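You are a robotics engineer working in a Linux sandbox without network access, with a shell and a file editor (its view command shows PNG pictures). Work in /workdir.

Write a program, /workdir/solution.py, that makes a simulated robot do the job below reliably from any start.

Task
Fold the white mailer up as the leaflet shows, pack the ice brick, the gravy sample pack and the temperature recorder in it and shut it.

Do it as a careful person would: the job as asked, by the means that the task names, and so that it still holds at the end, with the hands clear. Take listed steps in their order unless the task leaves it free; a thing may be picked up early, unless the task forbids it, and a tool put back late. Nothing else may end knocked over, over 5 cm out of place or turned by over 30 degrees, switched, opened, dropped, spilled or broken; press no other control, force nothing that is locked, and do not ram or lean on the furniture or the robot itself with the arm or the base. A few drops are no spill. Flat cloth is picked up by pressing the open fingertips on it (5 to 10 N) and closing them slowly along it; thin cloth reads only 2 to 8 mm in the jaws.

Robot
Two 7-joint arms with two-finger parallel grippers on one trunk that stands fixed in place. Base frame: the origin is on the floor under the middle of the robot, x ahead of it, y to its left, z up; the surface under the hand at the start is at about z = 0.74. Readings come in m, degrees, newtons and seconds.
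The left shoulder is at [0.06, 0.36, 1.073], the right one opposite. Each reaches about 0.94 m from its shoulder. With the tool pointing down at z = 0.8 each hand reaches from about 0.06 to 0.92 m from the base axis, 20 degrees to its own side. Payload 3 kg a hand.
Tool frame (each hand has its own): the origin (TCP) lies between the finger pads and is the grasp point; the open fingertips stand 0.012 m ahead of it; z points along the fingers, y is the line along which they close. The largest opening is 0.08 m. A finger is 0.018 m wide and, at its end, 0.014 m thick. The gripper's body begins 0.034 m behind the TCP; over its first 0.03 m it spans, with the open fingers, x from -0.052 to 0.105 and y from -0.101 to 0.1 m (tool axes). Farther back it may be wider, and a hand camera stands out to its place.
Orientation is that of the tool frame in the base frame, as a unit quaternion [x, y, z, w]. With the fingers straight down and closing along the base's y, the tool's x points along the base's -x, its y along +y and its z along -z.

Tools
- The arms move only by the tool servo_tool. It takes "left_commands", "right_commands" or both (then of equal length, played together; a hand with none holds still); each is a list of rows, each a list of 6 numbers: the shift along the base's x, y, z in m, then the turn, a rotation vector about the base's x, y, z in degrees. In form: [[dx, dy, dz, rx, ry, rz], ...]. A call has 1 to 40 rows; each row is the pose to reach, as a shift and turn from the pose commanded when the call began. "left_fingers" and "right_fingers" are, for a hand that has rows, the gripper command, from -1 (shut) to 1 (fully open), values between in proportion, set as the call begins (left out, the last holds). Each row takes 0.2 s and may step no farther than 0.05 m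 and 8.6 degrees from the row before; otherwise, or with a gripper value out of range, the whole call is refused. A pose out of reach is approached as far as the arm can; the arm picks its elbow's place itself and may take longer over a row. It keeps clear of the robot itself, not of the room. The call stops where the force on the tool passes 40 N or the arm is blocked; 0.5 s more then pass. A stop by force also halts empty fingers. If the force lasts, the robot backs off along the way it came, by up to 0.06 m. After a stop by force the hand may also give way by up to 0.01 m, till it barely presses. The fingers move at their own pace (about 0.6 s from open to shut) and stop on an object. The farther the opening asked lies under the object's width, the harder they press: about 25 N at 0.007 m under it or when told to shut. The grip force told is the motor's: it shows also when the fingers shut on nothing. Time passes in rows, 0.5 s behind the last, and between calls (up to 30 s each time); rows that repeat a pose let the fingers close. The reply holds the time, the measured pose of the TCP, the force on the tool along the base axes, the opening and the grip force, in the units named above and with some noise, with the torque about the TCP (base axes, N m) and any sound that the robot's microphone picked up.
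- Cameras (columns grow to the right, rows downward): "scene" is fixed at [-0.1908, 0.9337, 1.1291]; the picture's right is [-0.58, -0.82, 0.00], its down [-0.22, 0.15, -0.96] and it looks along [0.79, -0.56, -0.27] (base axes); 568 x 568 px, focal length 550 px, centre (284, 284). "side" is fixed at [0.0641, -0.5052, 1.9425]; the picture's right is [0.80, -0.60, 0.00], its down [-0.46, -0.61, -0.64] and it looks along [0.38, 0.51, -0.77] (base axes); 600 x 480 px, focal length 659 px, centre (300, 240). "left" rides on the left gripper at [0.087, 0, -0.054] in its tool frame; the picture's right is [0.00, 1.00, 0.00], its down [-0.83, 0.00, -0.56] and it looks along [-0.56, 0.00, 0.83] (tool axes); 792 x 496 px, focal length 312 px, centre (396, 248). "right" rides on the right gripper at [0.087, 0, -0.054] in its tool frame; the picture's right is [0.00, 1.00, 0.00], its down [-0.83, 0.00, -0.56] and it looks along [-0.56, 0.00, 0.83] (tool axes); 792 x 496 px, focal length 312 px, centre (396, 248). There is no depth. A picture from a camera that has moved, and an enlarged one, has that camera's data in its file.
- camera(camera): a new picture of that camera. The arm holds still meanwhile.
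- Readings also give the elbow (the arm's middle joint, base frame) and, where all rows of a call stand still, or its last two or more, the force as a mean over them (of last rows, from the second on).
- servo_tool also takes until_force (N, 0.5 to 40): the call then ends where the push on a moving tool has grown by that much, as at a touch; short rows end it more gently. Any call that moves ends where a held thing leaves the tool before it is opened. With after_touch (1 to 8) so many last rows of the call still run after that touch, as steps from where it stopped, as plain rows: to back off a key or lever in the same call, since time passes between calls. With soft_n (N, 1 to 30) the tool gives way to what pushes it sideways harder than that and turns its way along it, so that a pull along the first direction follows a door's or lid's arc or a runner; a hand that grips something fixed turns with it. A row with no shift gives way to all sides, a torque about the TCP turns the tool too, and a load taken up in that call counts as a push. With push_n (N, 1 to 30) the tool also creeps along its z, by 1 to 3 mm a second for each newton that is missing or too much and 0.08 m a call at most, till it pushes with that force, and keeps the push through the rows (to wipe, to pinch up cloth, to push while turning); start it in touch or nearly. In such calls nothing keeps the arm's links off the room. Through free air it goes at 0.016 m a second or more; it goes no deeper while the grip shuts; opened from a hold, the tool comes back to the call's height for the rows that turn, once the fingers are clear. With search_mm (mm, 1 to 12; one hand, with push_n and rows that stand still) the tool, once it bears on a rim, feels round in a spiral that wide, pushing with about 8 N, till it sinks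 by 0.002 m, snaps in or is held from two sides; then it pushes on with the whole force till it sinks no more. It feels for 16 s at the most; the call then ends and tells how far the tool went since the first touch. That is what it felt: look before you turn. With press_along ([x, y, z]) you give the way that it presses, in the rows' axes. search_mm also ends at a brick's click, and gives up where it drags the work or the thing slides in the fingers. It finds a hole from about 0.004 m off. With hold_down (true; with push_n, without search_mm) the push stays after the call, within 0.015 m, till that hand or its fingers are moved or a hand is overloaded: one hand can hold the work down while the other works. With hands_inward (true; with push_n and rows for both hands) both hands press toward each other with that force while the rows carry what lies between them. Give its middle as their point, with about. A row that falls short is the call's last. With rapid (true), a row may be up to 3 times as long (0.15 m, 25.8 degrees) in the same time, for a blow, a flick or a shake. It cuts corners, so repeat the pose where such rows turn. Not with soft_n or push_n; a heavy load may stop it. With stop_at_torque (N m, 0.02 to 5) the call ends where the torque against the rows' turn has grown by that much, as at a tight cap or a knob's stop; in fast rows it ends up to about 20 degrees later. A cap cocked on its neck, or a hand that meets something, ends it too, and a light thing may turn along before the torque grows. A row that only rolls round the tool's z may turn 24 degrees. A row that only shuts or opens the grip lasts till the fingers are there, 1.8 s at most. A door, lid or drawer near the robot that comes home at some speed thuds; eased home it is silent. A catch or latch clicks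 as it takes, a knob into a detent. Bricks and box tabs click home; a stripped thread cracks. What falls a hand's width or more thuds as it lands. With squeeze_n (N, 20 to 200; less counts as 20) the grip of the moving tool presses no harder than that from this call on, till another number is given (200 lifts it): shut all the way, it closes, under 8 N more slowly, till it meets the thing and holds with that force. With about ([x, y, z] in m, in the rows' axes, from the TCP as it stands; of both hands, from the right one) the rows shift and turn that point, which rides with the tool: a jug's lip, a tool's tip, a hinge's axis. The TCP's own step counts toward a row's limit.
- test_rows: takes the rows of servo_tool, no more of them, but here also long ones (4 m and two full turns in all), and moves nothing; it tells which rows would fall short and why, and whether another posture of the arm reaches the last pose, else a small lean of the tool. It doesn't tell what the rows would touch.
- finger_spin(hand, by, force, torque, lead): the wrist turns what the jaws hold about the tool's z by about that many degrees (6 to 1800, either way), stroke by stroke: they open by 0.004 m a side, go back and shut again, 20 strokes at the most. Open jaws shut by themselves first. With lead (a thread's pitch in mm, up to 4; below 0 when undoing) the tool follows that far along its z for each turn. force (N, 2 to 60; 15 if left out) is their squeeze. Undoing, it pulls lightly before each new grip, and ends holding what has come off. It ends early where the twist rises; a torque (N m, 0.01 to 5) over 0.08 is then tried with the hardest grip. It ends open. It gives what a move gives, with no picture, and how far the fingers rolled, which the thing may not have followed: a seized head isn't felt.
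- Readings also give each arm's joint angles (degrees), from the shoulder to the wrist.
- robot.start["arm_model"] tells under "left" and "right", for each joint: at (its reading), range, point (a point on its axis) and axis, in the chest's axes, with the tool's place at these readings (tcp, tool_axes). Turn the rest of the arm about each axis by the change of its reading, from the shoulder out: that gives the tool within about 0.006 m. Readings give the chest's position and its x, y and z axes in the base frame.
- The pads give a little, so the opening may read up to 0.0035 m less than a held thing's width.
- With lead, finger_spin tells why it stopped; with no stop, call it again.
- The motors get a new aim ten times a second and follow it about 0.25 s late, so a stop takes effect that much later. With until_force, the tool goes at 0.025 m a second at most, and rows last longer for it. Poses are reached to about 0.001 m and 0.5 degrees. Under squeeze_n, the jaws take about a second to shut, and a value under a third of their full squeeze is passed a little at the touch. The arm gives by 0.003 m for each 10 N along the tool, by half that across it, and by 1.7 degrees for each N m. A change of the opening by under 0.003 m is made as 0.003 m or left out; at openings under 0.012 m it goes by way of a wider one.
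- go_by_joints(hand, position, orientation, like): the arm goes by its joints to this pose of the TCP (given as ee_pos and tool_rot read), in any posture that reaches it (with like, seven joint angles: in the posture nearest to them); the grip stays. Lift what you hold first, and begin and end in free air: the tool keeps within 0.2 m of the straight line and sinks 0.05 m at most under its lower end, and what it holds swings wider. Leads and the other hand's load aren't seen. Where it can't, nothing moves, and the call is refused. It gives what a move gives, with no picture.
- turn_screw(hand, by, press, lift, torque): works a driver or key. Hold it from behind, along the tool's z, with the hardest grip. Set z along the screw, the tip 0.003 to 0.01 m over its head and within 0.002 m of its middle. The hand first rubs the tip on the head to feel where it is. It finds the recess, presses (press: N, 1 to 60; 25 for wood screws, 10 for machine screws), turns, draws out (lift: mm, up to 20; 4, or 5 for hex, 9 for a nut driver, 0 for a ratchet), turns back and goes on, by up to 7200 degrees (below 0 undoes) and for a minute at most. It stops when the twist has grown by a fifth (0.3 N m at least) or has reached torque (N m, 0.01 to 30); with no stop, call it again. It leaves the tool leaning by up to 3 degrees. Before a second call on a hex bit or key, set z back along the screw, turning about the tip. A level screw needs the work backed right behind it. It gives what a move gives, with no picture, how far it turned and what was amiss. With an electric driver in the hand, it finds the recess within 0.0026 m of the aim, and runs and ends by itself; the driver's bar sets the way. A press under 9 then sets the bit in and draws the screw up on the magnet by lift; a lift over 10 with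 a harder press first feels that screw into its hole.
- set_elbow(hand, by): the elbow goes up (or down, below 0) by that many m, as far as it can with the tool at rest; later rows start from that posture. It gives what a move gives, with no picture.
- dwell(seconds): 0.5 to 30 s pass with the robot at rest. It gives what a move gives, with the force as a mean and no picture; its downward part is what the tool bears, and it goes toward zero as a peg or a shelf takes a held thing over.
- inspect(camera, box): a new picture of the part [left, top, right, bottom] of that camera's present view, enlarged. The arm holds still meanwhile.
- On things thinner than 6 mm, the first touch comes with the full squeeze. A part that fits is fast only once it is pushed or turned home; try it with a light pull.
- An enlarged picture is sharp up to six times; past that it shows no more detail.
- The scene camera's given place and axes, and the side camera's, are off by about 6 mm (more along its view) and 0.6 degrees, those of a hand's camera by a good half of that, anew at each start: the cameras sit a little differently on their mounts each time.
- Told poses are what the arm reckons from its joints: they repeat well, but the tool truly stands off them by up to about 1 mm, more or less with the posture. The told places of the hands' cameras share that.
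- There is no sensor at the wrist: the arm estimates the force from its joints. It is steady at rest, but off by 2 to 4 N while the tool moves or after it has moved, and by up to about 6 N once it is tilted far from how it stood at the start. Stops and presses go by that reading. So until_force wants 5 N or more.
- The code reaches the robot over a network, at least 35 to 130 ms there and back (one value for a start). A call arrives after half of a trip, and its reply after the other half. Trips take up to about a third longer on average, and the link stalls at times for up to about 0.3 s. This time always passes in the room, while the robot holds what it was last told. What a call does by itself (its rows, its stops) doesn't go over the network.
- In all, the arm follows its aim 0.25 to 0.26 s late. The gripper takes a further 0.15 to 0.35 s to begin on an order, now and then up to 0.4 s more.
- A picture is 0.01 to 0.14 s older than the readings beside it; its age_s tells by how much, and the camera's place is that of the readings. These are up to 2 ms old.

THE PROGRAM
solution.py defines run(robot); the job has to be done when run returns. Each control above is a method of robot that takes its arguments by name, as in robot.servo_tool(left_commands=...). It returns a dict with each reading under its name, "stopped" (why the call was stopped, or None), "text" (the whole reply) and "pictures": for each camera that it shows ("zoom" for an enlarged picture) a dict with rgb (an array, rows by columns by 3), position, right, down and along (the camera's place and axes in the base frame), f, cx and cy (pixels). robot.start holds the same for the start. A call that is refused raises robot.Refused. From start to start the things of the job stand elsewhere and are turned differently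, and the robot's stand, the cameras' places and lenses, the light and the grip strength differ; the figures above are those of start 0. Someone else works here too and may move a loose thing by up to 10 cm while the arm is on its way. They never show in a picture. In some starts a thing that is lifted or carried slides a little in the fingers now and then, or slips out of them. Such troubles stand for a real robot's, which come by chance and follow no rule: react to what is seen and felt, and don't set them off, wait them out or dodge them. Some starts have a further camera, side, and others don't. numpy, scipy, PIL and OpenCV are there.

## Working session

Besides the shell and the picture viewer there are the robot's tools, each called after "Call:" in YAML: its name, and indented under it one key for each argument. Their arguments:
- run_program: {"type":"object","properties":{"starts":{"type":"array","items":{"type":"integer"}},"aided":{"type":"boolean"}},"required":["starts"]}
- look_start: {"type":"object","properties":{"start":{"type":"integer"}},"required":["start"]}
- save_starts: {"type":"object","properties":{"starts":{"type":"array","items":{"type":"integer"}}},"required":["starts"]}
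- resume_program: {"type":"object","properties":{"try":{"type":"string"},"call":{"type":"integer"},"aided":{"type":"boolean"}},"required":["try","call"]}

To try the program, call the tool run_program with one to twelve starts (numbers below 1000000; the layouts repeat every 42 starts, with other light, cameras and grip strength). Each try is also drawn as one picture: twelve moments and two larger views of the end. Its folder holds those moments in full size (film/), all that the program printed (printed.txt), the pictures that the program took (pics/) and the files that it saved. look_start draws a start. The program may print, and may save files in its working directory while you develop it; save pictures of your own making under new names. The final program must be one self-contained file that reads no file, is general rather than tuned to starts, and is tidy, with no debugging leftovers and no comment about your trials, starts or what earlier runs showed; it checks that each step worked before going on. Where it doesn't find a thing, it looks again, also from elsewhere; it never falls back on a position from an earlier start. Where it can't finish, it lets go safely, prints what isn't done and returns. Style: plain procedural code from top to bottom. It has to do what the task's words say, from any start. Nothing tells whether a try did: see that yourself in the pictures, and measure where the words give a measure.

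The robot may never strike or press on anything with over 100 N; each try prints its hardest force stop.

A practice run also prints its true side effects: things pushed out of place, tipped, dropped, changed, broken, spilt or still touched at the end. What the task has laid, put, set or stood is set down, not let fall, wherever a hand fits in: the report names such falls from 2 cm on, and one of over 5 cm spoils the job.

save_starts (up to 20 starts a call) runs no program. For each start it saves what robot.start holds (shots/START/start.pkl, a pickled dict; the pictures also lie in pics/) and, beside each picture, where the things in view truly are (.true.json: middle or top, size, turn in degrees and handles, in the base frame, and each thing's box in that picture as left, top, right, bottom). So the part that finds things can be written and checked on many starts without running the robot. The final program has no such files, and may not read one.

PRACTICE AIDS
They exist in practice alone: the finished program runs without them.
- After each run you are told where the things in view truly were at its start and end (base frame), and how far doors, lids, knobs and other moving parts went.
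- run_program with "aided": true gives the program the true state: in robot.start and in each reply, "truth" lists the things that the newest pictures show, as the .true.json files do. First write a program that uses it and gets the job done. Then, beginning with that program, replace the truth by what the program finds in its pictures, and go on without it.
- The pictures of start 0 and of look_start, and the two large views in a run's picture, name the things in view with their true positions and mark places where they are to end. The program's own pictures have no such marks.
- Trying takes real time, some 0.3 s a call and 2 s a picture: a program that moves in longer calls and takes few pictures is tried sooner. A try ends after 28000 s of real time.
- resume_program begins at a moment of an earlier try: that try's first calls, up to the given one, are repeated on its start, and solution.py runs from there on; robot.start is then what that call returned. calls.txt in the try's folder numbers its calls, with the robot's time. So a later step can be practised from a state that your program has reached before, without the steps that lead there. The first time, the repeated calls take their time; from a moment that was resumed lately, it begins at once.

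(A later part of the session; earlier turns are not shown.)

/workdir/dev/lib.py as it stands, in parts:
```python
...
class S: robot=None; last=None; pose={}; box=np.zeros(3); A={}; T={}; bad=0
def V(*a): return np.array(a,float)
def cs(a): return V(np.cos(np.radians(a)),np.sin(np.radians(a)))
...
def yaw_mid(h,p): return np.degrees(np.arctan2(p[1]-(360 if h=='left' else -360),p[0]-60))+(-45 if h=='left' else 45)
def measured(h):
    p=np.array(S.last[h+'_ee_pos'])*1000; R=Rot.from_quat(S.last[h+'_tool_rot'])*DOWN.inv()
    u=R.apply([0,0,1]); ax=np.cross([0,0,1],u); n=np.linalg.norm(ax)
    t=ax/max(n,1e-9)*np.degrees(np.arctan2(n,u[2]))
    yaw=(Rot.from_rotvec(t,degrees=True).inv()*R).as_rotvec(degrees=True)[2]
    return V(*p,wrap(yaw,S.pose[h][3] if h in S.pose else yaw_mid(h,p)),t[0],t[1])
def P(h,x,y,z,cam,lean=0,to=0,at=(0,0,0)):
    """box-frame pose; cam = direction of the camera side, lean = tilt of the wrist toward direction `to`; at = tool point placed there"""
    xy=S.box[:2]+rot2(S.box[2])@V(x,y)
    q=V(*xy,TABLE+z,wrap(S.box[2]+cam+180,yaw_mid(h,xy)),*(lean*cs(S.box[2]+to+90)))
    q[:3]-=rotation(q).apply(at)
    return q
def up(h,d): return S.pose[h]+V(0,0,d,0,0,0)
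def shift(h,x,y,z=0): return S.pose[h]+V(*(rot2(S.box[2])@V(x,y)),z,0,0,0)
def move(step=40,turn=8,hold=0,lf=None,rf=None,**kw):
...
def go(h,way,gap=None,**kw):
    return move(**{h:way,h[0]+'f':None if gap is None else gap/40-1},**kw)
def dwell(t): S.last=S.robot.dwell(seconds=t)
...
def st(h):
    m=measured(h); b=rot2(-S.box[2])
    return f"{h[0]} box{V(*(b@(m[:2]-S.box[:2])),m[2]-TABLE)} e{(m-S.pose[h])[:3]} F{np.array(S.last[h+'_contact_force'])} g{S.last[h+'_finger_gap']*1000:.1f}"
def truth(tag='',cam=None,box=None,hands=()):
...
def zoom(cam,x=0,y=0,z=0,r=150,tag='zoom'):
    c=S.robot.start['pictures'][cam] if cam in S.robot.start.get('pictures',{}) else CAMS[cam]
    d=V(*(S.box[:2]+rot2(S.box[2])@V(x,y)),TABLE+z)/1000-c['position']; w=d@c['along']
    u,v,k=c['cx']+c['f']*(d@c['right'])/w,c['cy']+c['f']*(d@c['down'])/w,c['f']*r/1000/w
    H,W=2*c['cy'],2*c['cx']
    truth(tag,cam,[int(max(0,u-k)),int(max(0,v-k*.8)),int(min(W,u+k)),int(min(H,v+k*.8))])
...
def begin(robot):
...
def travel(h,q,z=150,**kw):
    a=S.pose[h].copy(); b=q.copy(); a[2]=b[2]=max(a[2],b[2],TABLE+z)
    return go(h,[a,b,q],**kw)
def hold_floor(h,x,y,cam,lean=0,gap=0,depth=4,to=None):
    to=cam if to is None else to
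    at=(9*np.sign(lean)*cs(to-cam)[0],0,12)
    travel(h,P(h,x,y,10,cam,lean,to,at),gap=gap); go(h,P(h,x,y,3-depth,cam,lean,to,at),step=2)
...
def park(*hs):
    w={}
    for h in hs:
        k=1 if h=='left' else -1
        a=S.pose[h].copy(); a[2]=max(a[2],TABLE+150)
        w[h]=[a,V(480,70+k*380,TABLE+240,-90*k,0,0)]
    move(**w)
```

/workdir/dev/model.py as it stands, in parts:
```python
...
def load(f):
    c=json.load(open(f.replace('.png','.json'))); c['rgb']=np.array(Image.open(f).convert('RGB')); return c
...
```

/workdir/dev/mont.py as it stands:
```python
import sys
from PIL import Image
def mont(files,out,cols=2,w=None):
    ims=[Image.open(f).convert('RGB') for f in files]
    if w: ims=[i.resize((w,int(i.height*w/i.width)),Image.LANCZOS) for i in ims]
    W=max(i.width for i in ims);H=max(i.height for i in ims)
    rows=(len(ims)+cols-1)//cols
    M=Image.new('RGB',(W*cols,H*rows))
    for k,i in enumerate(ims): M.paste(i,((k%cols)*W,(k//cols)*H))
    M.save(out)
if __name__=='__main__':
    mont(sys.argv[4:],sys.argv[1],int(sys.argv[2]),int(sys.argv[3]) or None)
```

Call:
run_program:
  starts: [7]
  aided: true

```text
start 7: the program ran to its end; ended at 23 s after 9 calls; force stops 0; side effects: sample box is still touched; picture: runs/024_start7/film.png
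truly, at the start (base frame, m): white mailer middle [0.543, 0.179, 0.741], turned 172.0 degrees; ice brick middle [0.464, -0.238, 0.748], turned -20.0 degrees; white mailer inside top [0.543, 0.175, 0.743], turned 172.0 degrees; gravy sample pack middle [0.641, -0.199, 0.748], turned 37.0 degrees; temperature recorder middle [0.754, -0.03, 0.748], turned -61.0 degrees; white mailer front wall middle [0.555, 0.271, 0.741], turned to 0.0 degrees (shut 90.0, open 0.0); white mailer left front ear middle [0.676, 0.254, 0.741], turned to -0.0 degrees (shut 90.0, open 0.0); white mailer left outer wall middle [0.675, 0.161, 0.741], turned to -0.0 degrees (shut 90.0, open 0.0); white mailer left wall top middle [0.712, 0.156, 0.741], turned to 0.0 degrees (shut 90.0, open 0.0); white mailer back wall middle [0.531, 0.086, 0.741], turned to -0.0 degrees (shut 90.0, open 0.0); white mailer right front ear middle [0.435, 0.286, 0.741], turned to -0.0 degrees (shut 90.0, open 0.0); white mailer left back ear middle [0.651, 0.072, 0.741], turned to 0.0 degrees (shut 90.0, open 0.0); white mailer left inner wall middle [0.749, 0.152, 0.741], turned to 0.0 degrees (shut 90.0, open 0.0); white mailer right outer wall middle [0.411, 0.197, 0.741], turned to -0.0 degrees (shut 90.0, open 0.0); white mailer right wall top middle [0.374, 0.202, 0.741], turned to -0.0 degrees (shut 90.0, open 0.0); white mailer right back ear middle [0.411, 0.104, 0.741], turned to 0.0 degrees (shut 90.0, open 0.0)
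truly, at the end (base frame, m): white mailer middle [0.543, 0.177, 0.741], turned 173.0 degrees; ice brick middle [0.464, -0.238, 0.748], turned -20.0 degrees; white mailer inside top [0.543, 0.173, 0.743], turned 173.0 degrees; gravy sample pack middle [0.641, -0.199, 0.748], turned 37.0 degrees; temperature recorder middle [0.754, -0.03, 0.748], turned -61.0 degrees; white mailer front wall middle [0.554, 0.27, 0.742], turned to 0.0 degrees (shut 90.0, open 0.0); white mailer back wall middle [0.532, 0.084, 0.741], turned to 0.0 degrees (shut 90.0, open 0.0); white mailer left outer wall middle [0.675, 0.161, 0.742], turned to 0.0 degrees (shut 90.0, open 0.0); white mailer left front ear middle [0.675, 0.254, 0.742], turned to 0.0 degrees (shut 90.0, open 0.0); white mailer left back ear middle [0.652, 0.071, 0.742], turned to 0.0 degrees (shut 90.0, open 0.0); white mailer left wall top middle [0.713, 0.157, 0.742], turned to -0.0 degrees (shut 90.0, open 0.0); white mailer right outer wall middle [0.411, 0.194, 0.742], turned to 0.0 degrees (shut 90.0, open 0.0); white mailer right front ear middle [0.434, 0.284, 0.742], turned to 0.0 degrees (shut 90.0, open 0.0); white mailer right back ear middle [0.411, 0.101, 0.742], turned to 0.0 degrees (shut 90.0, open 0.0); white mailer lid middle [0.52, -0.007, 0.742], turned to 0.0 degrees (shut 90.0, open 0.0); white mailer left inner wall middle [0.75, 0.152, 0.742], turned to -0.0 degrees (shut 90.0, open 0.0)
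truly, parts that move: white mailer front wall turns from 90 (shut) to 0 (open) degrees: 0 at the start, 0 to 6.5 on the way, 0 at the end; white mailer left front ear turns from 90 (shut) to 0 (open) degrees: -0 at the start, -0 to -0 on the way, 0 at the end; white mailer left outer wall turns from 90 (shut) to 0 (open) degrees: -0 at the start, -0 to -0 on the way, 0 at the end; white mailer left wall top turns from 90 (shut) to 0 (open) degrees: 0 at the start, 0 to 0 on the way, -0 at the end; white mailer back wall turns from 90 (shut) to 0 (open) degrees: -0 at the start, -0 to -0 on the way, 0 at the end; white mailer right front ear turns from 90 (shut) to 0 (open) degrees: -0 at the start, -0 to -0 on the way, 0 at the end; white mailer left back ear turns from 90 (shut) to 0 (open) degrees: 0 at the start, 0 to 0 on the way, 0 at the end; white mailer left inner wall turns from 90 (shut) to 0 (open) degrees: 0 at the start, 0 to 0 on the way, -0 at the end
```

```bash
cd /workdir; cat $(ls -d runs/* | tail -1)/log.txt
```

```text
[begin]  M(543,179,1) th-98 tilt0
[zoom]  M(543,179,1) th-98 tilt0
['F', 'LFe', 'Lo', 'Lt', 'B', 'RFe', 'LBe', 'Li', 'Ro', 'Rt', 'RBe', 'tuck', 'Ri', 'lid', 'Lw', 'Rw']
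  down l box[-141.5   29.6   12.3] e[-0.4 -0.1  1. ] F[-1.7 -1.   0. ] g0.0
  push l box[-136.6   30.    12.1] e[0.4 2.9 0.8] F[-0.9  6.8  3. ] g0.0
[  lift8]  M(543,178,1) th-97 tilt0 F=6 l box[-135.5   31.8   20.5] e[-0.1  2.4 -1.1] F[-0.2  7.2 -2.8] g0.0
[lift]  M(543,177,1) th-97 tilt0 l box[-99.3  29.8  71.9] e[0.  0.5 0.3] F[-3.1  1.5 -0.2] g0.0 r box[18.1 30.2 15. ] e[0.9 0.4 4. ] F[ 0.3 -1.3  6.5] g0.0
```

```bash
cd /workdir; cat dev/lib.py > solution.py; cat >> solution.py <<'EOF'
def run(robot):
    begin(robot); L,R=HANDS; park(L,R)
    zoom('side',-60,0,0,110)
    hold_floor(R,20,40,0)
    hinge=(-58.9,40); out=180; Lf=68.8
    first=True
    for depth,da,over,lean in ((4,1,3,0),(4,3,3,0),(8,1,3,0),(8,3,3,0),(4,1,1.5,0),(6,1,3,3),(6,1,3,-3)):
        truth()
        go(R,P(R,20,40,3-depth,0,at=(0,0,12)),step=1.5)
        def tip(r,a,dz=0): c,s=cs(a); return P(L,*(V(*hinge)+cs(out)*(r*c-over-min(a,30)*.05)),dz+r*s+max(0,18*np.sin(np.radians(lean))),out,lean,out,at=(-9,0,12))
        travel(L,tip(Lf+over+5,0,6),gap=0,z=40); go(L,tip(Lf+over+5,0,-0.7),step=1.5)
        go(L,tip(Lf,0,-0.7),step=1); z0=measured(L)[2]
        print('--',depth,da,over,lean,st(L),st(R))
        if first: S.robot.inspect(camera='left',box=[330,240,462,340]); zoom('scene',-128,40,5,25,''); zoom('side',-60,0,0,110,''); first=False
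        o=''
        for a in range(0,15,3):
            go(L,[tip(Lf,x) for x in np.arange(a+da,a+3.1,da)]); truth()
            o+=f" {S.A['F']:.1f}/slip{measured(L)[2]-z0-Lf*np.sin(np.radians(S.A['F'])):.1f}/{S.last['left_contact_force'][1]:.0f},{S.last['left_contact_force'][2]:.0f}"
        print(o)
        go(L,shift(L,-15,0)); truth('rest')
        if S.A['F']>0.5:
            go(L,up(L,15)); go(L,P(L,-115,40,25,180,at=(0,0,12))); go(L,P(L,-115,40,2.5,180,at=(0,0,12)),step=3); dwell(3); go(L,up(L,15)); truth('flattened')
EOF
```

```text
(no output)
```

Call:
run_program:
  starts: [7]
  aided: true

```text
start 7: the program ran to its end; ended at 97 s after 77 calls; force stops 1, the hardest at 40 N; side effects: sample box is still touched; picture: runs/025_start7/film.png
truly, at the start (base frame, m): white mailer middle [0.543, 0.179, 0.741], turned 172.0 degrees; ice brick middle [0.464, -0.238, 0.748], turned -20.0 degrees; white mailer inside top [0.543, 0.175, 0.743], turned 172.0 degrees; gravy sample pack middle [0.641, -0.199, 0.748], turned 37.0 degrees; temperature recorder middle [0.754, -0.03, 0.748], turned -61.0 degrees; white mailer front wall middle [0.555, 0.271, 0.741], turned to 0.0 degrees (shut 90.0, open 0.0); white mailer left front ear middle [0.676, 0.254, 0.741], turned to -0.0 degrees (shut 90.0, open 0.0); white mailer left outer wall middle [0.675, 0.161, 0.741], turned to -0.0 degrees (shut 90.0, open 0.0); white mailer left wall top middle [0.712, 0.156, 0.741], turned to 0.0 degrees (shut 90.0, open 0.0); white mailer back wall middle [0.531, 0.086, 0.741], turned to -0.0 degrees (shut 90.0, open 0.0); white mailer right front ear middle [0.435, 0.286, 0.741], turned to -0.0 degrees (shut 90.0, open 0.0); white mailer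 left back ear middle [0.651, 0.072, 0.741], turned to 0.0 degrees (shut 90.0, open 0.0); white mailer left inner wall middle [0.749, 0.152, 0.741], turned to 0.0 degrees (shut 90.0, open 0.0); white mailer right outer wall middle [0.411, 0.197, 0.741], turned to -0.0 degrees (shut 90.0, open 0.0); white mailer right wall top middle [0.374, 0.202, 0.741], turned to -0.0 degrees (shut 90.0, open 0.0); white mailer right back ear middle [0.411, 0.104, 0.741], turned to 0.0 degrees (shut 90.0, open 0.0)
truly, at the end (base frame, m): white mailer middle [0.549, 0.148, 0.741], turned 172.0 degrees; ice brick middle [0.464, -0.238, 0.748], turned -20.0 degrees; white mailer inside top [0.548, 0.144, 0.743], turned 172.0 degrees; gravy sample pack middle [0.641, -0.199, 0.748], turned 37.0 degrees; temperature recorder middle [0.754, -0.03, 0.748], turned -61.0 degrees; white mailer front wall middle [0.562, 0.24, 0.742], turned to 0.1 degrees (shut 90.0, open 0.0); white mailer back wall middle [0.535, 0.055, 0.742], turned to 0.0 degrees (shut 90.0, open 0.0); white mailer left outer wall middle [0.68, 0.129, 0.742], turned to 0.0 degrees (shut 90.0, open 0.0); white mailer left front ear middle [0.682, 0.222, 0.742], turned to 0.0 degrees (shut 90.0, open 0.0); white mailer left back ear middle [0.655, 0.039, 0.742], turned to 0.0 degrees (shut 90.0, open 0.0); white mailer left wall top middle [0.718, 0.123, 0.742], turned to -0.0 degrees (shut 90.0, open 0.0); white mailer left inner wall middle [0.755, 0.118, 0.742], turned to -0.0 degrees (shut 90.0, open 0.0); white mailer right front ear middle [0.442, 0.257, 0.742], turned to 0.0 degrees (shut 90.0, open 0.0); white mailer right outer wall middle [0.417, 0.167, 0.742], turned to 0.0 degrees (shut 90.0, open 0.0);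 white mailer lid middle [0.522, -0.035, 0.742], turned to -0.0 degrees (shut 90.0, open 0.0); white mailer right back ear middle [0.415, 0.074, 0.742], turned to 0.0 degrees (shut 90.0, open 0.0)
truly, parts that move: white mailer front wall turns from 90 (shut) to 0 (open) degrees: 0 at the start, 0 to 13.2 on the way, 0.1 at the end; white mailer left front ear turns from 90 (shut) to 0 (open) degrees: -0 at the start, -0 to -0 on the way, 0 at the end; white mailer left outer wall turns from 90 (shut) to 0 (open) degrees: -0 at the start, -0 to 0.1 on the way, 0 at the end; white mailer left wall top turns from 90 (shut) to 0 (open) degrees: 0 at the start, 0 to 0 on the way, -0 at the end; white mailer back wall turns from 90 (shut) to 0 (open) degrees: -0 at the start, -0 to 0.1 on the way, 0 at the end; white mailer right front ear turns from 90 (shut) to 0 (open) degrees: -0 at the start, -0 to -0 on the way, 0 at the end; white mailer left back ear turns from 90 (shut) to 0 (open) degrees: 0 at the start, 0 to 0 on the way, 0 at the end; white mailer left inner wall turns from 90 (shut) to 0 (open) degrees: 0 at the start, 0 to 0 on the way, -0 at the end
```

```bash
cd /workdir; d=$(ls -d runs/* | tail -1); cat $d/log.txt; ls $d/pics
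```

```text
[begin]  M(543,179,1) th-98 tilt0
[zoom]  M(543,179,1) th-98 tilt0
-- 4 1 3 0 l box[-135.7   39.8   12.3] e[0.1 2.  1. ] F[-0.9  4.7  2. ] g0.0 r box[20.1 40.4 15. ] e[ 0.4 -0.1  4. ] F[-0.1 -2.7  6.8] g0.0
 2.2/slip-0.0/5,-1 5.3/slip0.1/6,-2 7.6/slip0.3/8,-1 0.0/slip14.1/-1,-0 0.0/slip17.4/-2,-1
[rest]  M(543,177,1) th-98 tilt0
-- 4 3 3 0 l box[-136.    39.9   12.2] e[0.2 2.3 0.9] F[0.4 4.  3.3] g0.0 r box[18.3 40.4 15.2] e[0.7 1.6 4.2] F[-0.2  0.2  6.4] g0.0
 2.2/slip0.1/3,1 5.0/slip0.1/6,1 7.9/slip0.6/5,-1 10.1/slip1.5/8,-1 11.9/slip2.3/7,-1
  stopped: stopped in row 1 (right hand): the force on the tool passed its limit at 40 N (the reading
[rest]  M(543,173,2) th-97 tilt0
-- 8 1 3 0 l box[-135.    40.5   12.1] e[0.7 1.3 0.8] F[-0.1  5.8  3. ] g0.0 r box[18.2 40.9 15.1] e[1.1 1.6 8.1] F[-2.2  0.7 11.3] g0.0
 2.6/slip0.2/4,-0 4.9/slip0.3/5,-1 7.6/slip0.7/8,0 10.4/slip1.0/10,-2 13.2/slip1.4/10,-2
[rest]  M(545,168,1) th-97 tilt0
-- 8 3 3 0 l box[-134.8   40.    12.2] e[0.1 1.1 0.9] F[-0.3  5.1  1.8] g0.0 r box[17.9 40.5 15.1] e[0.7 2.  8.1] F[-2.1  1.1 11.6] g0.0
 2.1/slip0.3/5,-3 4.8/slip0.3/7,-0 7.3/slip0.8/7,-0 9.7/slip1.1/9,-0 13.0/slip1.3/10,0
[rest]  M(546,162,1) th-97 tilt0
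-- 4 1 1.5 0 l box[-134.3   39.7   12.3] e[-0.4 -0.8  1. ] F[-1.2  1.9  4. ] g0.0 r box[18.6 41.3 15. ] e[1.4 1.2 4. ] F[-0.1  2.4  6.4] g0.0
 0.3/slip2.7/-2,0 0.3/slip6.6/-1,1 0.3/slip9.7/-1,-1 0.3/slip13.6/-1,-2 0.3/slip16.5/-1,-1
[rest]  M(546,159,1) th-97 tilt0
-- 6 1 3 3 l box[-135.    40.1   12.7] e[0.2 0.7 0.9] F[-1.7  4.3  2.8] g0.0 r box[18.3 41.1 15.3] e[1.3 1.5 6.3] F[-1.2  1.2  8.9] g0.0
 1.2/slip1.0/3,-1 3.7/slip1.5/7,0 6.5/slip1.7/7,-1 9.3/slip1.8/9,-1 0.0/slip16.9/-0,-1
[rest]  M(547,154,1) th-97 tilt0
-- 6 1 3 -3 l box[-133.4   39.6   12.7] e[-0.3  0.4  0.9] F[-0.4  3.4  2.1] g0.0 r box[18.6 40.7 15.1] e[0.8 1.3 6.1] F[-0.6  2.   9.1] g0.0
 2.5/slip-0.0/3,-1 5.3/slip0.1/4,-1 8.0/slip0.8/7,-3 10.0/slip1.2/8,-2 12.4/slip1.9/9,-1
[rest]  M(549,148,1) th-98 tilt0
000_left.json
000_left.png
000_right.json
000_right.png
000_scene.json
000_scene.png
000_side.json
000_side.png
002_zoom.json
002_zoom.png
011_zoom.json
011_zoom.png
012_zoom.json
012_zoom.png
013_zoom.json
013_zoom.png
```

```bash
cd /workdir; d=runs/025_start7/pics; python3 dev/mont.py /tmp/m.png 2 1400 $d/011_zoom.png $d/012_zoom.png
```

```text
(no output)
```

View /tmp/m.png

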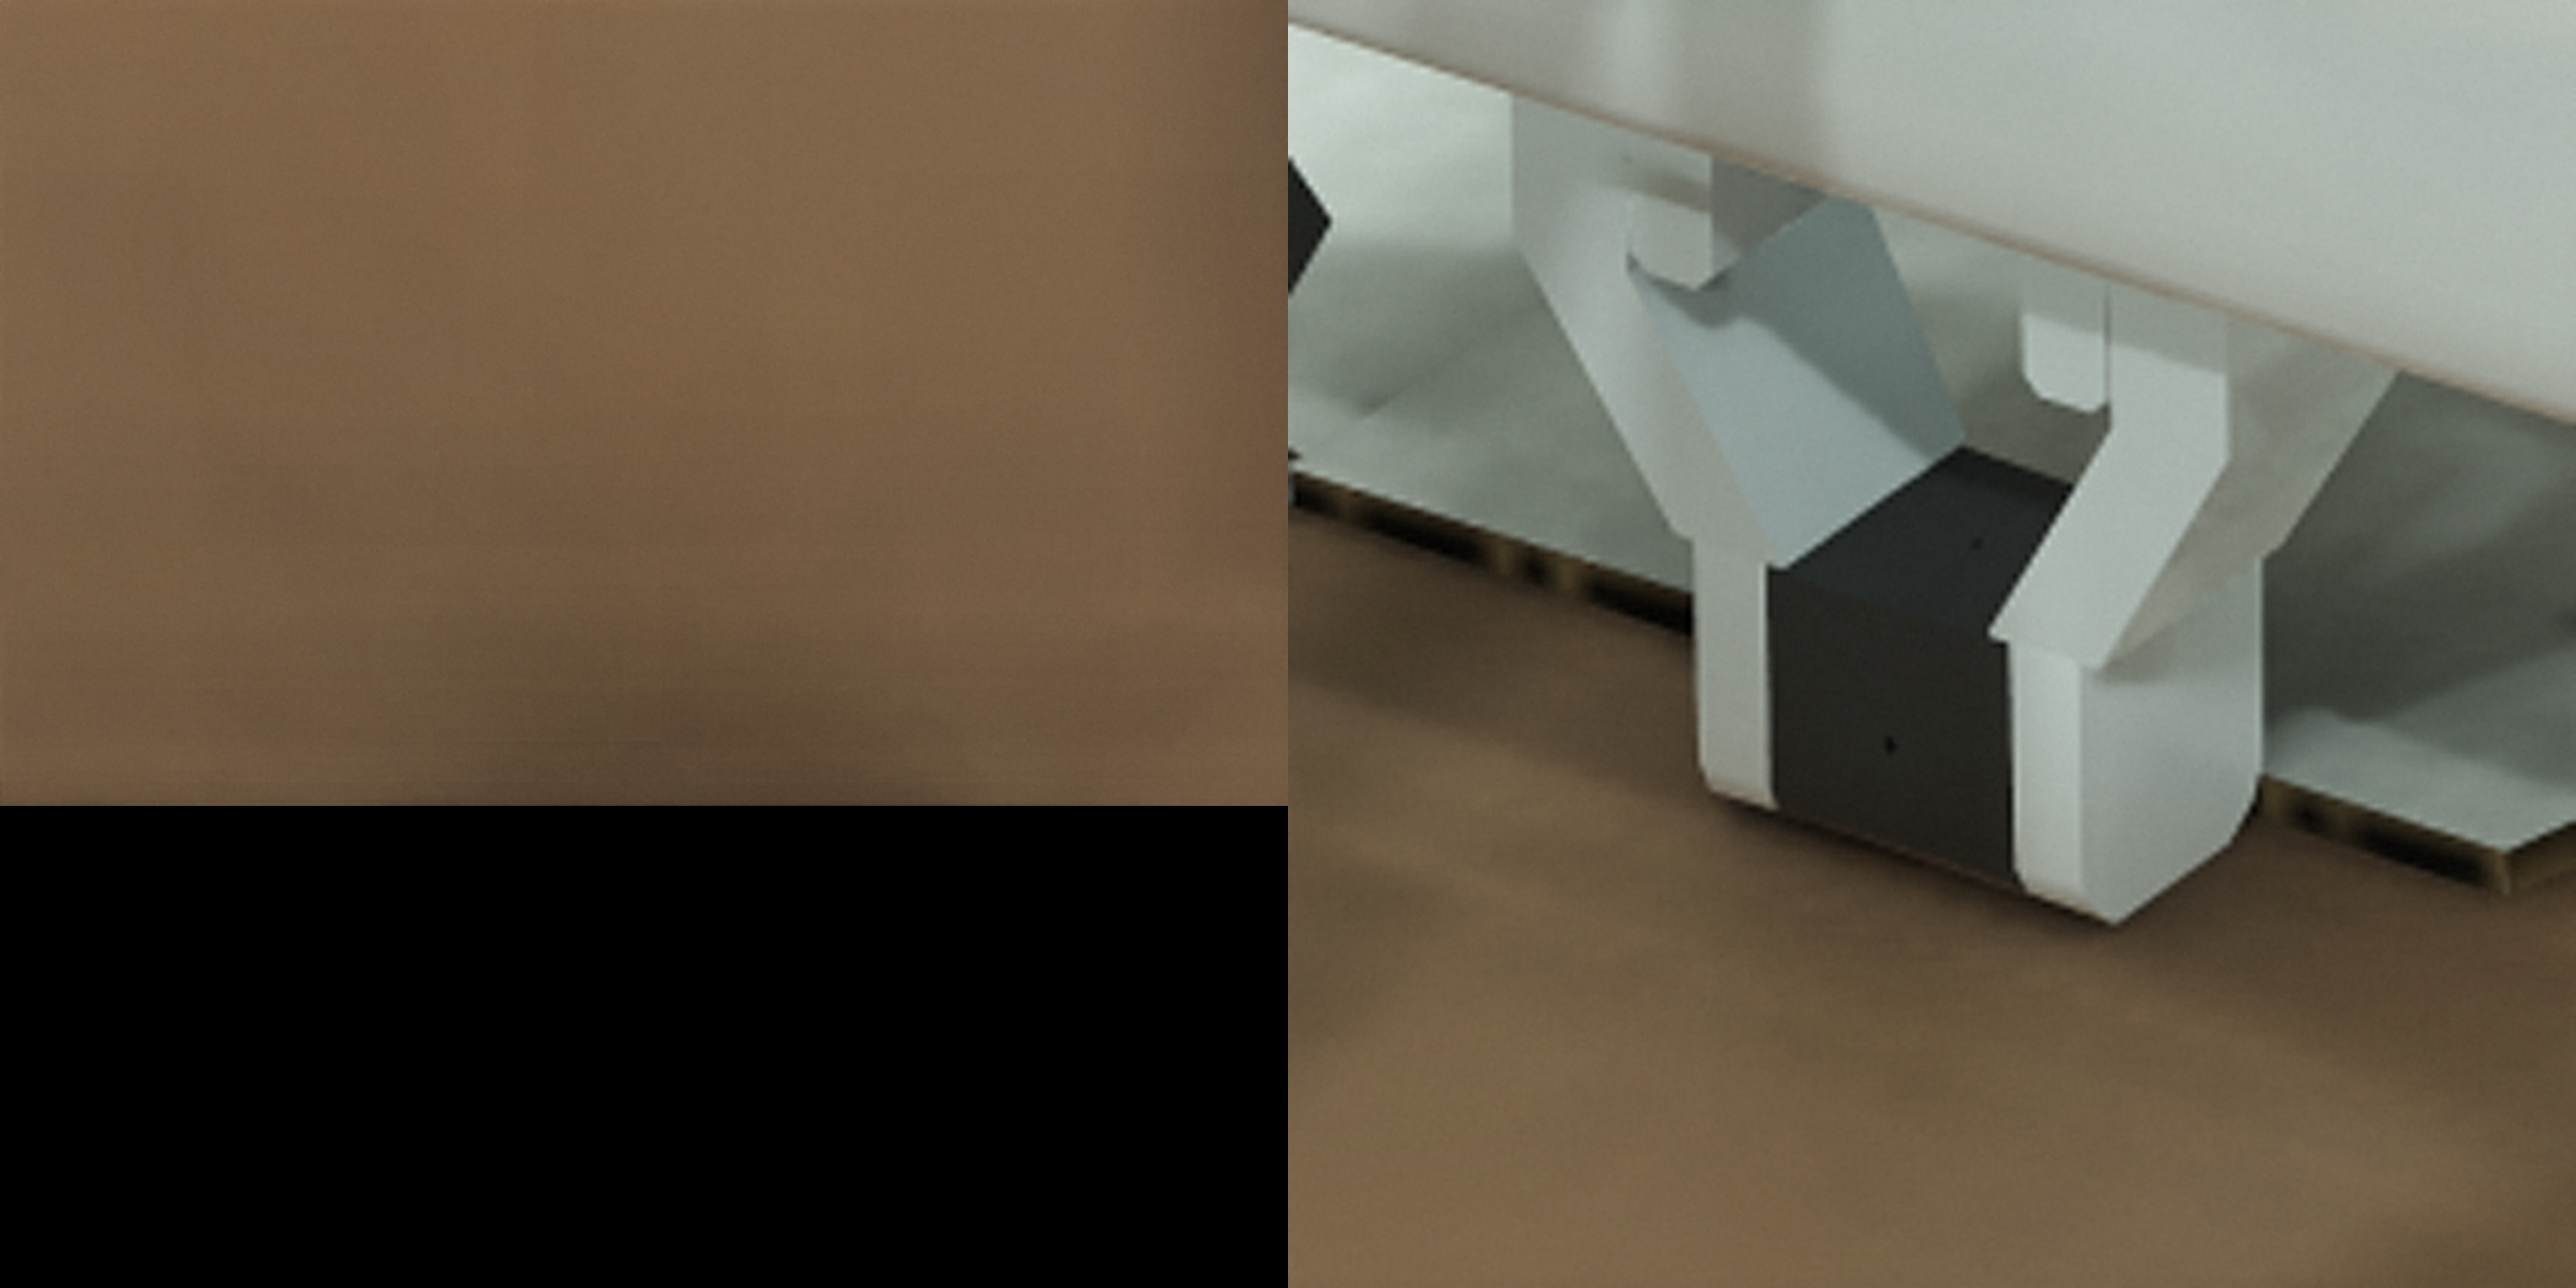

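```bash
cd /workdir; cat dev/lib.py > solution.py; cat >> solution.py <<'EOF'
def run(robot):
    begin(robot); L,R=HANDS; park(L,R)
    zoom('side',-60,0,0,110)
    hold_floor(L,0,45,90,gap=80,depth=6)
    hinge=(-58.9,-70); out=180; Lf=68.8
    for over,lean,top in ((2,2.2,12),(1.2,2.2,12),(3,2.2,60)):
        truth()
        def tip(r,a,dz=0): c,s=cs(a); return P(R,*(V(*hinge)+cs(out)*(r*c-over-min(a,30)*.05)),dz+r*s+14*np.sin(np.radians(lean)),out+90,lean,out,at=(0,40,12))
        travel(R,tip(Lf+over+5,0,6),gap=80,z=40); go(R,tip(Lf+over+5,0,-0.7),step=1.5)
        go(R,tip(Lf,0,-0.7),step=1); z0=measured(R)[2]
        print('--',over,lean,st(L),st(R))
        o=''
        for a in range(0,top,3):
            go(R,[tip(Lf,x) for x in np.arange(a+1.5,a+3.1,1.5)]); truth()
            o+=f" {S.A['F']:.1f}/s{measured(R)[2]-z0-Lf*np.sin(np.radians(S.A['F'])):.1f}/{S.last['right_contact_force'][0]:.0f},{S.last['right_contact_force'][2]:.0f}"
        print(o)
        if top>50: zoom('scene',0,0,0,150)
        go(R,shift(R,-15,0)); truth('rest')
EOF
```

```text
(no output)
```

Call:
run_program:
  starts: [13]
  aided: true

```text
start 13: the program ran to its end; ended at 14 s after 7 calls; force stops 0; side effects: sample box is still touched; picture: runs/026_start13/film.png
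truly, at the start (base frame, m): white mailer middle [0.509, 0.205, 0.741], turned -91.0 degrees; ice brick middle [0.441, -0.219, 0.748], turned 154.0 degrees; white mailer inside top [0.513, 0.205, 0.743], turned -91.0 degrees; gravy sample pack middle [0.604, -0.243, 0.748], turned 106.0 degrees; temperature recorder middle [0.697, -0.028, 0.748], turned -155.0 degrees; white mailer left back ear middle [0.604, 0.324, 0.741], turned to 0.0 degrees (shut 90.0, open 0.0); white mailer left outer wall middle [0.512, 0.338, 0.741], turned to -0.0 degrees (shut 90.0, open 0.0); white mailer left wall top middle [0.512, 0.376, 0.741], turned to 0.0 degrees (shut 90.0, open 0.0); white mailer left lid wing middle [0.697, 0.314, 0.741], turned to 0.0 degrees (shut 90.0, open 0.0); white mailer left inner wall middle [0.513, 0.413, 0.741], turned to 0.0 degrees (shut 90.0, open 0.0); white mailer back wall middle [0.603, 0.203, 0.741], turned to -0.0 degrees (shut 90.0, open 0.0); white mailer lid middle [0.695, 0.201, 0.741], turned to -0.0 degrees (shut 90.0, open 0.0); white mailer right inner wall middle [0.505, -0.003, 0.741], turned to 0.0 degrees (shut 90.0, open 0.0); white mailer left front ear middle [0.419, 0.328, 0.741], turned to -0.0 degrees (shut 90.0, open 0.0); white mailer right wall top middle [0.506, 0.034, 0.741], turned to 0.0 degrees (shut 90.0, open 0.0); white mailer front wall middle [0.416, 0.207, 0.741], turned to 0.0 degrees (shut 90.0, open 0.0)
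truly, at the end (base frame, m): white mailer middle [0.509, 0.205, 0.741], turned -91.0 degrees; ice brick middle [0.441, -0.219, 0.748], turned 154.0 degrees; white mailer inside top [0.513, 0.205, 0.743], turned -91.0 degrees; gravy sample pack middle [0.604, -0.243, 0.748], turned 106.0 degrees; temperature recorder middle [0.697, -0.028, 0.748], turned -155.0 degrees; white mailer left outer wall middle [0.512, 0.338, 0.741], turned to 0.0 degrees (shut 90.0, open 0.0); white mailer back wall middle [0.603, 0.203, 0.741], turned to 0.0 degrees (shut 90.0, open 0.0); white mailer front wall middle [0.416, 0.206, 0.741], turned to 0.0 degrees (shut 90.0, open 0.0); white mailer left back ear middle [0.604, 0.324, 0.741], turned to 0.0 degrees (shut 90.0, open 0.0); white mailer left front ear middle [0.42, 0.328, 0.742], turned to 0.0 degrees (shut 90.0, open 0.0); white mailer left wall top middle [0.513, 0.376, 0.742], turned to -0.0 degrees (shut 90.0, open 0.0); white mailer left inner wall middle [0.513, 0.413, 0.742], turned to -0.0 degrees (shut 90.0, open 0.0); white mailer right outer wall middle [0.507, 0.072, 0.741], turned to 0.0 degrees (shut 90.0, open 0.0); white mailer right back ear middle [0.599, 0.082, 0.742], turned to 0.0 degrees (shut 90.0, open 0.0); white mailer right front ear middle [0.415, 0.085, 0.742], turned to 0.0 degrees (shut 90.0, open 0.0); white mailer lid middle [0.695, 0.201, 0.742], turned to -0.0 degrees (shut 90.0, open 0.0)
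truly, parts that move: white mailer left back ear turns from 90 (shut) to 0 (open) degrees: 0 at the start, 0 to 0 on the way, 0 at the end; white mailer left outer wall turns from 90 (shut) to 0 (open) degrees: -0 at the start, -0 to -0 on the way, 0 at the end; white mailer left wall top turns from 90 (shut) to 0 (open) degrees: 0 at the start, 0 to 0 on the way, -0 at the end; white mailer left lid wing turns from 90 (shut) to 0 (open) degrees: 0 at the start, 0 to 0 on the way, 0 at the end; white mailer left inner wall turns from 90 (shut) to 0 (open) degrees: 0 at the start, 0 to 0 on the way, -0 at the end; white mailer back wall turns from 90 (shut) to 0 (open) degrees: -0 at the start, -0 to -0 on the way, 0 at the end; white mailer lid turns from 90 (shut) to 0 (open) degrees: -0 at the start, -0 to -0 on the way, -0 at the end; white mailer right inner wall turns from 90 (shut) to 0 (open) degrees: 0 at the start, 0 to 0 on the way, 0 at the end
```

```bash
cd /workdir; d=$(ls -d runs/* | tail -1); cat $d/log.txt
```

```text
[begin]  M(509,205,1) th-1 tilt0
[zoom]  M(509,205,1) th-1 tilt0
  text: ['right hand OOR: row 13 (row 13: the arm would meet the other arm; short by 0.033 m and 0.0 degrees)']
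  text: ['right hand OOR: row 4 (row 4: the arm would meet the other arm; short by 0.004 m and 0.0 degrees)']
  text: ['right hand OOR: row 3 (row 3: the arm would meet the other arm; short by 0.003 m and 0.0 degrees)']
```

```bash
cd /workdir; cat dev/lib.py > solution.py; cat >> solution.py <<'EOF'
def run(robot):
    import pickle
    begin(robot); L,R=HANDS; park(L,R)
    rng=np.random.default_rng(1); data=[]
    for i in range(110):
        S.bad=-100
        th=rng.uniform(-50,50)
        pl=V(rng.uniform(470,600),rng.uniform(100,230),880)
        def ori(h,p):
            k=1 if h=='left' else -1
            yaw=th+rng.choice([-90*k,-90*k,-90*k,0,0,-180*k]); m=yaw_mid(h,p); yaw=np.clip(yaw,m-140,m+140)
            lean=rng.choice([0,0,0,15,30]); to=90*k+rng.uniform(-80,80)
            return V(yaw,*(lean*cs(to+90)))
        ql=V(*pl,*ori(L,pl))
        psi=rng.uniform(-170,-10); d=V(*cs(psi),0); dz=V(0,0,rng.uniform(-50,50))
        o=ori(R,pl)
        far=pl+d*270+dz; far[0]=np.clip(far[0],330,760); far[1]=min(far[1],pl[1]-150)
        if not move(left=ql,right=V(pl[0],pl[1]-380,880+dz[2],*o),lf=float(rng.choice([-1,1])),rf=-1): park(L,R); continue
        if go(R,V(*far,*o)): go(R,V(*(pl+dz+d*30),*o),step=10)
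        if 'other arm' in S.last['text']:
            data.append({k:S.last[k] for k in S.last if k.startswith(HANDS) or k=='text'})
        go(R,V(S.pose[R][0],pl[1]-380,*S.pose[R][2:]))
    pickle.dump(data,open('meet.pkl','wb')); print(len(data))
EOF
```

```text
(no output)
```

Call:
run_program:
  starts: [13]

```text
start 13: the program ran to its end; ended at 1179 s after 418 calls; force stops 47, the hardest at 56 N; side effects: none; picture: runs/027_start13/film.png
truly, at the start (base frame, m): white mailer middle [0.509, 0.205, 0.741], turned -91.0 degrees; ice brick middle [0.441, -0.219, 0.748], turned 154.0 degrees; white mailer inside top [0.513, 0.205, 0.743], turned -91.0 degrees; gravy sample pack middle [0.604, -0.243, 0.748], turned 106.0 degrees; temperature recorder middle [0.697, -0.028, 0.748], turned -155.0 degrees; white mailer left back ear middle [0.604, 0.324, 0.741], turned to 0.0 degrees (shut 90.0, open 0.0); white mailer left outer wall middle [0.512, 0.338, 0.741], turned to -0.0 degrees (shut 90.0, open 0.0); white mailer left wall top middle [0.512, 0.376, 0.741], turned to 0.0 degrees (shut 90.0, open 0.0); white mailer left lid wing middle [0.697, 0.314, 0.741], turned to 0.0 degrees (shut 90.0, open 0.0); white mailer left inner wall middle [0.513, 0.413, 0.741], turned to 0.0 degrees (shut 90.0, open 0.0); white mailer back wall middle [0.603, 0.203, 0.741], turned to -0.0 degrees (shut 90.0, open 0.0); white mailer lid middle [0.695, 0.201, 0.741], turned to -0.0 degrees (shut 90.0, open 0.0); white mailer right inner wall middle [0.505, -0.003, 0.741], turned to 0.0 degrees (shut 90.0, open 0.0); white mailer left front ear middle [0.419, 0.328, 0.741], turned to -0.0 degrees (shut 90.0, open 0.0); white mailer right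 wall top middle [0.506, 0.034, 0.741], turned to 0.0 degrees (shut 90.0, open 0.0); white mailer front wall middle [0.416, 0.207, 0.741], turned to 0.0 degrees (shut 90.0, open 0.0)
truly, at the end (base frame, m): white mailer middle [0.502, 0.251, 0.741], turned -99.0 degrees; ice brick middle [0.434, -0.238, 0.748], turned 132.0 degrees; white mailer inside top [0.506, 0.25, 0.743], turned -99.0 degrees; gravy sample pack middle [0.573, -0.312, 0.748], turned 110.0 degrees; temperature recorder middle [0.697, -0.028, 0.748], turned -155.0 degrees; white mailer back wall middle [0.595, 0.236, 0.741], turned to -0.0 degrees (shut 90.0, open 0.0); white mailer right back ear middle [0.574, 0.116, 0.742], turned to 0.0 degrees (shut 90.0, open 0.0); white mailer lid middle [0.685, 0.222, 0.742], turned to 0.0 degrees (shut 90.0, open 0.0); white mailer right lid wing middle [0.668, 0.11, 0.742], turned to 0.0 degrees (shut 90.0, open 0.0); white mailer right outer wall middle [0.481, 0.12, 0.742], turned to 0.0 degrees (shut 90.0, open 0.0); white mailer left back ear middle [0.612, 0.356, 0.742], turned to 0.1 degrees (shut 90.0, open 0.0); white mailer right wall top middle [0.475, 0.082, 0.742], turned to -0.0 degrees (shut 90.0, open 0.0); white mailer left lid wing middle [0.703, 0.333, 0.742], turned to 0.0 degrees (shut 90.0, open 0.0); white mailer tuck flap middle [0.772, 0.208, 0.742], turned to 0.0 degrees (shut 90.0, open 0.0); white mailer front wall middle [0.41, 0.266, 0.742], turned to 0.0 degrees (shut 90.0, open 0.0); white mailer right inner wall middle [0.469, 0.045, 0.742], turned to -0.1 degrees (shut 90.0, open 0.0)
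truly, parts that move: white mailer left back ear turns from 90 (shut) to 0 (open) degrees: 0 at the start, 0 to 0.1 on the way, 0.1 at the end; white mailer left outer wall turns from 90 (shut) to 0 (open) degrees: -0 at the start, -0 to -0 on the way, 0 at the end; white mailer left wall top turns from 90 (shut) to 0 (open) degrees: 0 at the start, 0 to 0 on the way, 0 at the end; white mailer left lid wing turns from 90 (shut) to 0 (open) degrees: 0 at the start, 0 to 0 on the way, 0 at the end; white mailer left inner wall turns from 90 (shut) to 0 (open) degrees: 0 at the start, 0 to 0 on the way, 0 at the end; white mailer back wall turns from 90 (shut) to 0 (open) degrees: -0 at the start, -0 to -0 on the way, -0 at the end; white mailer lid turns from 90 (shut) to 0 (open) degrees: -0 at the start, -0 to -0 on the way, 0 at the end; white mailer right inner wall turns from 90 (shut) to 0 (open) degrees: 0 at the start, -0.1 to 0 on the way, -0.1 at the end
```

```bash
cd /workdir; d=$(ls -d runs/* | tail -1); tail -3 $d/log.txt; ls $d
```

```text
  text: ['right hand OOR: row 19 (row 19: the arm would meet the other arm; short by 0.006 m and 0.0 degrees)']
  text: ['right hand OOR: row 19 (row 19: the arm would meet the other arm; short by 0.005 m and 0.0 degrees)']
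90
calls.txt
film
film.png
log.txt
meet.pkl
pics
printed.txt
solution.py
```

```bash
cd /workdir; d=runs/027_start13; grep -c stopped $d/log.txt; grep -n stopped $d/log.txt | head -8; sed -n 1,12p $d/log.txt | cut -c1-150; python3 -c "
import pickle,numpy as np
D=pickle.load(open('$d/meet.pkl','rb'))
for d in D[:90:6]: print(np.round((np.array(d['right_ee_pos'])-d['left_ee_pos'])*1000), d['left_joint angles'],d['right_joint angles'])
"
```

```text
47
4:  stopped: stopped in row 18 (right hand): the force on the tool passed its limit at 44 N (the readin
6:  stopped: stopped in row 16 (left hand): the force on the tool passed its limit at 40 N (the reading
11:  stopped: stopped in row 22 (right hand): the force on the tool passed its limit at 47 N (the readin
15:  stopped: stopped in row 24 (left hand): the force on the tool passed its limit at 44 N (the reading
16:  stopped: stopped in row 17 (left hand): the force on the tool passed its limit at 50 N (the reading
17:  stopped: stopped in row 24 (left hand): the force on the tool passed its limit at 52 N (the reading
19:  stopped: stopped in row 13 (left hand): the force on the tool passed its limit at 49 N (the reading
21:  stopped: stopped in row 23 (left hand): the force on the tool passed its limit at 47 N (the reading
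[begin] 
  text: ['right hand OOR: row 19 (row 19: the arm would meet the other arm; short by 0.01 m and 0.0 degrees)']
  text: ['right hand OOR: row 18 (row 18: the arm would meet the other arm; short by 0.01 m and 0.0 degrees)']
  stopped: stopped in row 18 (right hand): the force on the tool passed its limit at 44 N (the readin
  text: ['right hand OOR: row 16 (row 16: the arm would meet the other arm; short by 0.007 m and 0.0 degrees)']
  stopped: stopped in row 16 (left hand): the force on the tool passed its limit at 40 N (the reading
  text: ['right hand OOR: row 17 (row 17: the arm would meet the other arm; short by 0.011 m and 0.0 degrees)']
  text: ['right hand OOR: row 14 (row 14: the arm would meet the other arm; short by 0.01 m and 0.0 degrees)']
  text: ['right hand OOR: row 14 (row 14: the arm would meet the other arm; short by 0.01 m and 0.0 degrees)']
  text: ['right hand OOR: row 22 (row 22: the arm would meet the other arm; short by 0.007 m and 0.0 degrees)']
  stopped: stopped in row 22 (right hand): the force on the tool passed its limit at 47 N (the readin
  text: ['right hand OOR: row 8 (row 8: the arm is stretched; short by 0.02 m and 0.0 degrees)']
[-20. -91.  33.] [16.0, 25.8, 1.3, 113.3, 36.8, 54.2, -6.6] [35.6, 27.1, 1.7, 105.3, -0.9, 47.5, -53.0]
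[ 43. -92.  26.] [28.6, 17.0, -9.6, 129.7, 15.2, 30.3, 45.0] [-25.5, 79.4, 78.1, 102.0, -93.6, 46.3, -41.8]
[-49. -92. -20.] [16.1, 13.3, 10.4, 133.7, -3.3, 33.3, -65.3] [-20.7, 59.3, 66.3, 107.7, -31.3, 64.5, -27.2]
[ -16. -136.  -12.] [-2.7, 21.4, 23.4, 120.9, 1.6, 51.7, -128.5] [-20.3, 52.2, 64.9, 111.3, -57.3, 55.7, -135.0]
[ -27. -137.   17.] [-1.8, 21.3, 19.7, 119.6, 0.4, 53.7, -114.1] [-13.2, 47.8, 62.3, 105.4, -48.8, 60.3, 18.4]
[-176. -121.  -12.] [2.5, 11.1, 12.5, 136.9, -4.5, 32.2, -78.7] [-12.7, 58.3, 75.1, 120.0, -67.5, 63.6, -75.3]
[-169. -102.   -7.] [-32.6, 20.3, 49.4, 138.8, 43.2, 10.2, -163.9] [-13.1, 67.8, 79.2, 111.9, -69.7, 76.5, 47.8]
[ 60. -85. -18.] [2.5, 4.1, 19.3, 147.2, -3.4, 29.3, -28.3] [-11.8, 74.4, 76.9, 96.2, -75.9, 74.7, -44.8]
[ 80. -66.  -7.] [13.5, 21.0, 11.4, 122.0, -6.7, 36.4, -20.3] [-9.6, 76.2, 74.6, 75.7, -71.5, 78.7, -67.8]
[ 96. -59.  42.] [41.5, 15.5, -33.7, 150.4, -53.6, -26.0, 80.1] [2.8, 59.2, 59.3, 75.1, -48.0, 73.2, -44.8]
[ -93. -136.  -27.] [-62.5, 36.4, 62.0, 143.7, -90.9, 3.9, -105.1] [-32.3, 82.4, 80.3, 125.1, -84.3, 60.1, -83.4]
[-68. -51.  49.] [-36.1, 40.6, 54.5, 113.3, -5.5, 70.6, -37.3] [-21.1, 51.5, 75.6, 124.2, -104.6, 45.8, -2.8]
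[ -98. -114.  -28.] [-46.7, 50.8, 75.9, 127.8, -61.8, 55.8, 37.2] [-21.6, 36.2, 62.9, 132.3, -52.5, 40.6, 21.7]
[ 24. -64. -15.] [-64.2, 80.0, 84.6, 117.8, -68.2, 73.1, -2.8] [23.1, 48.4, 21.4, 90.5, -52.7, 18.4, -47.2]
[-80. -90. -36.] [-60.2, 63.0, 83.4, 132.8, -72.4, 66.6, 94.4] [4.8, 34.9, 43.4, 121.0, -35.9, 34.1, -43.8]
```

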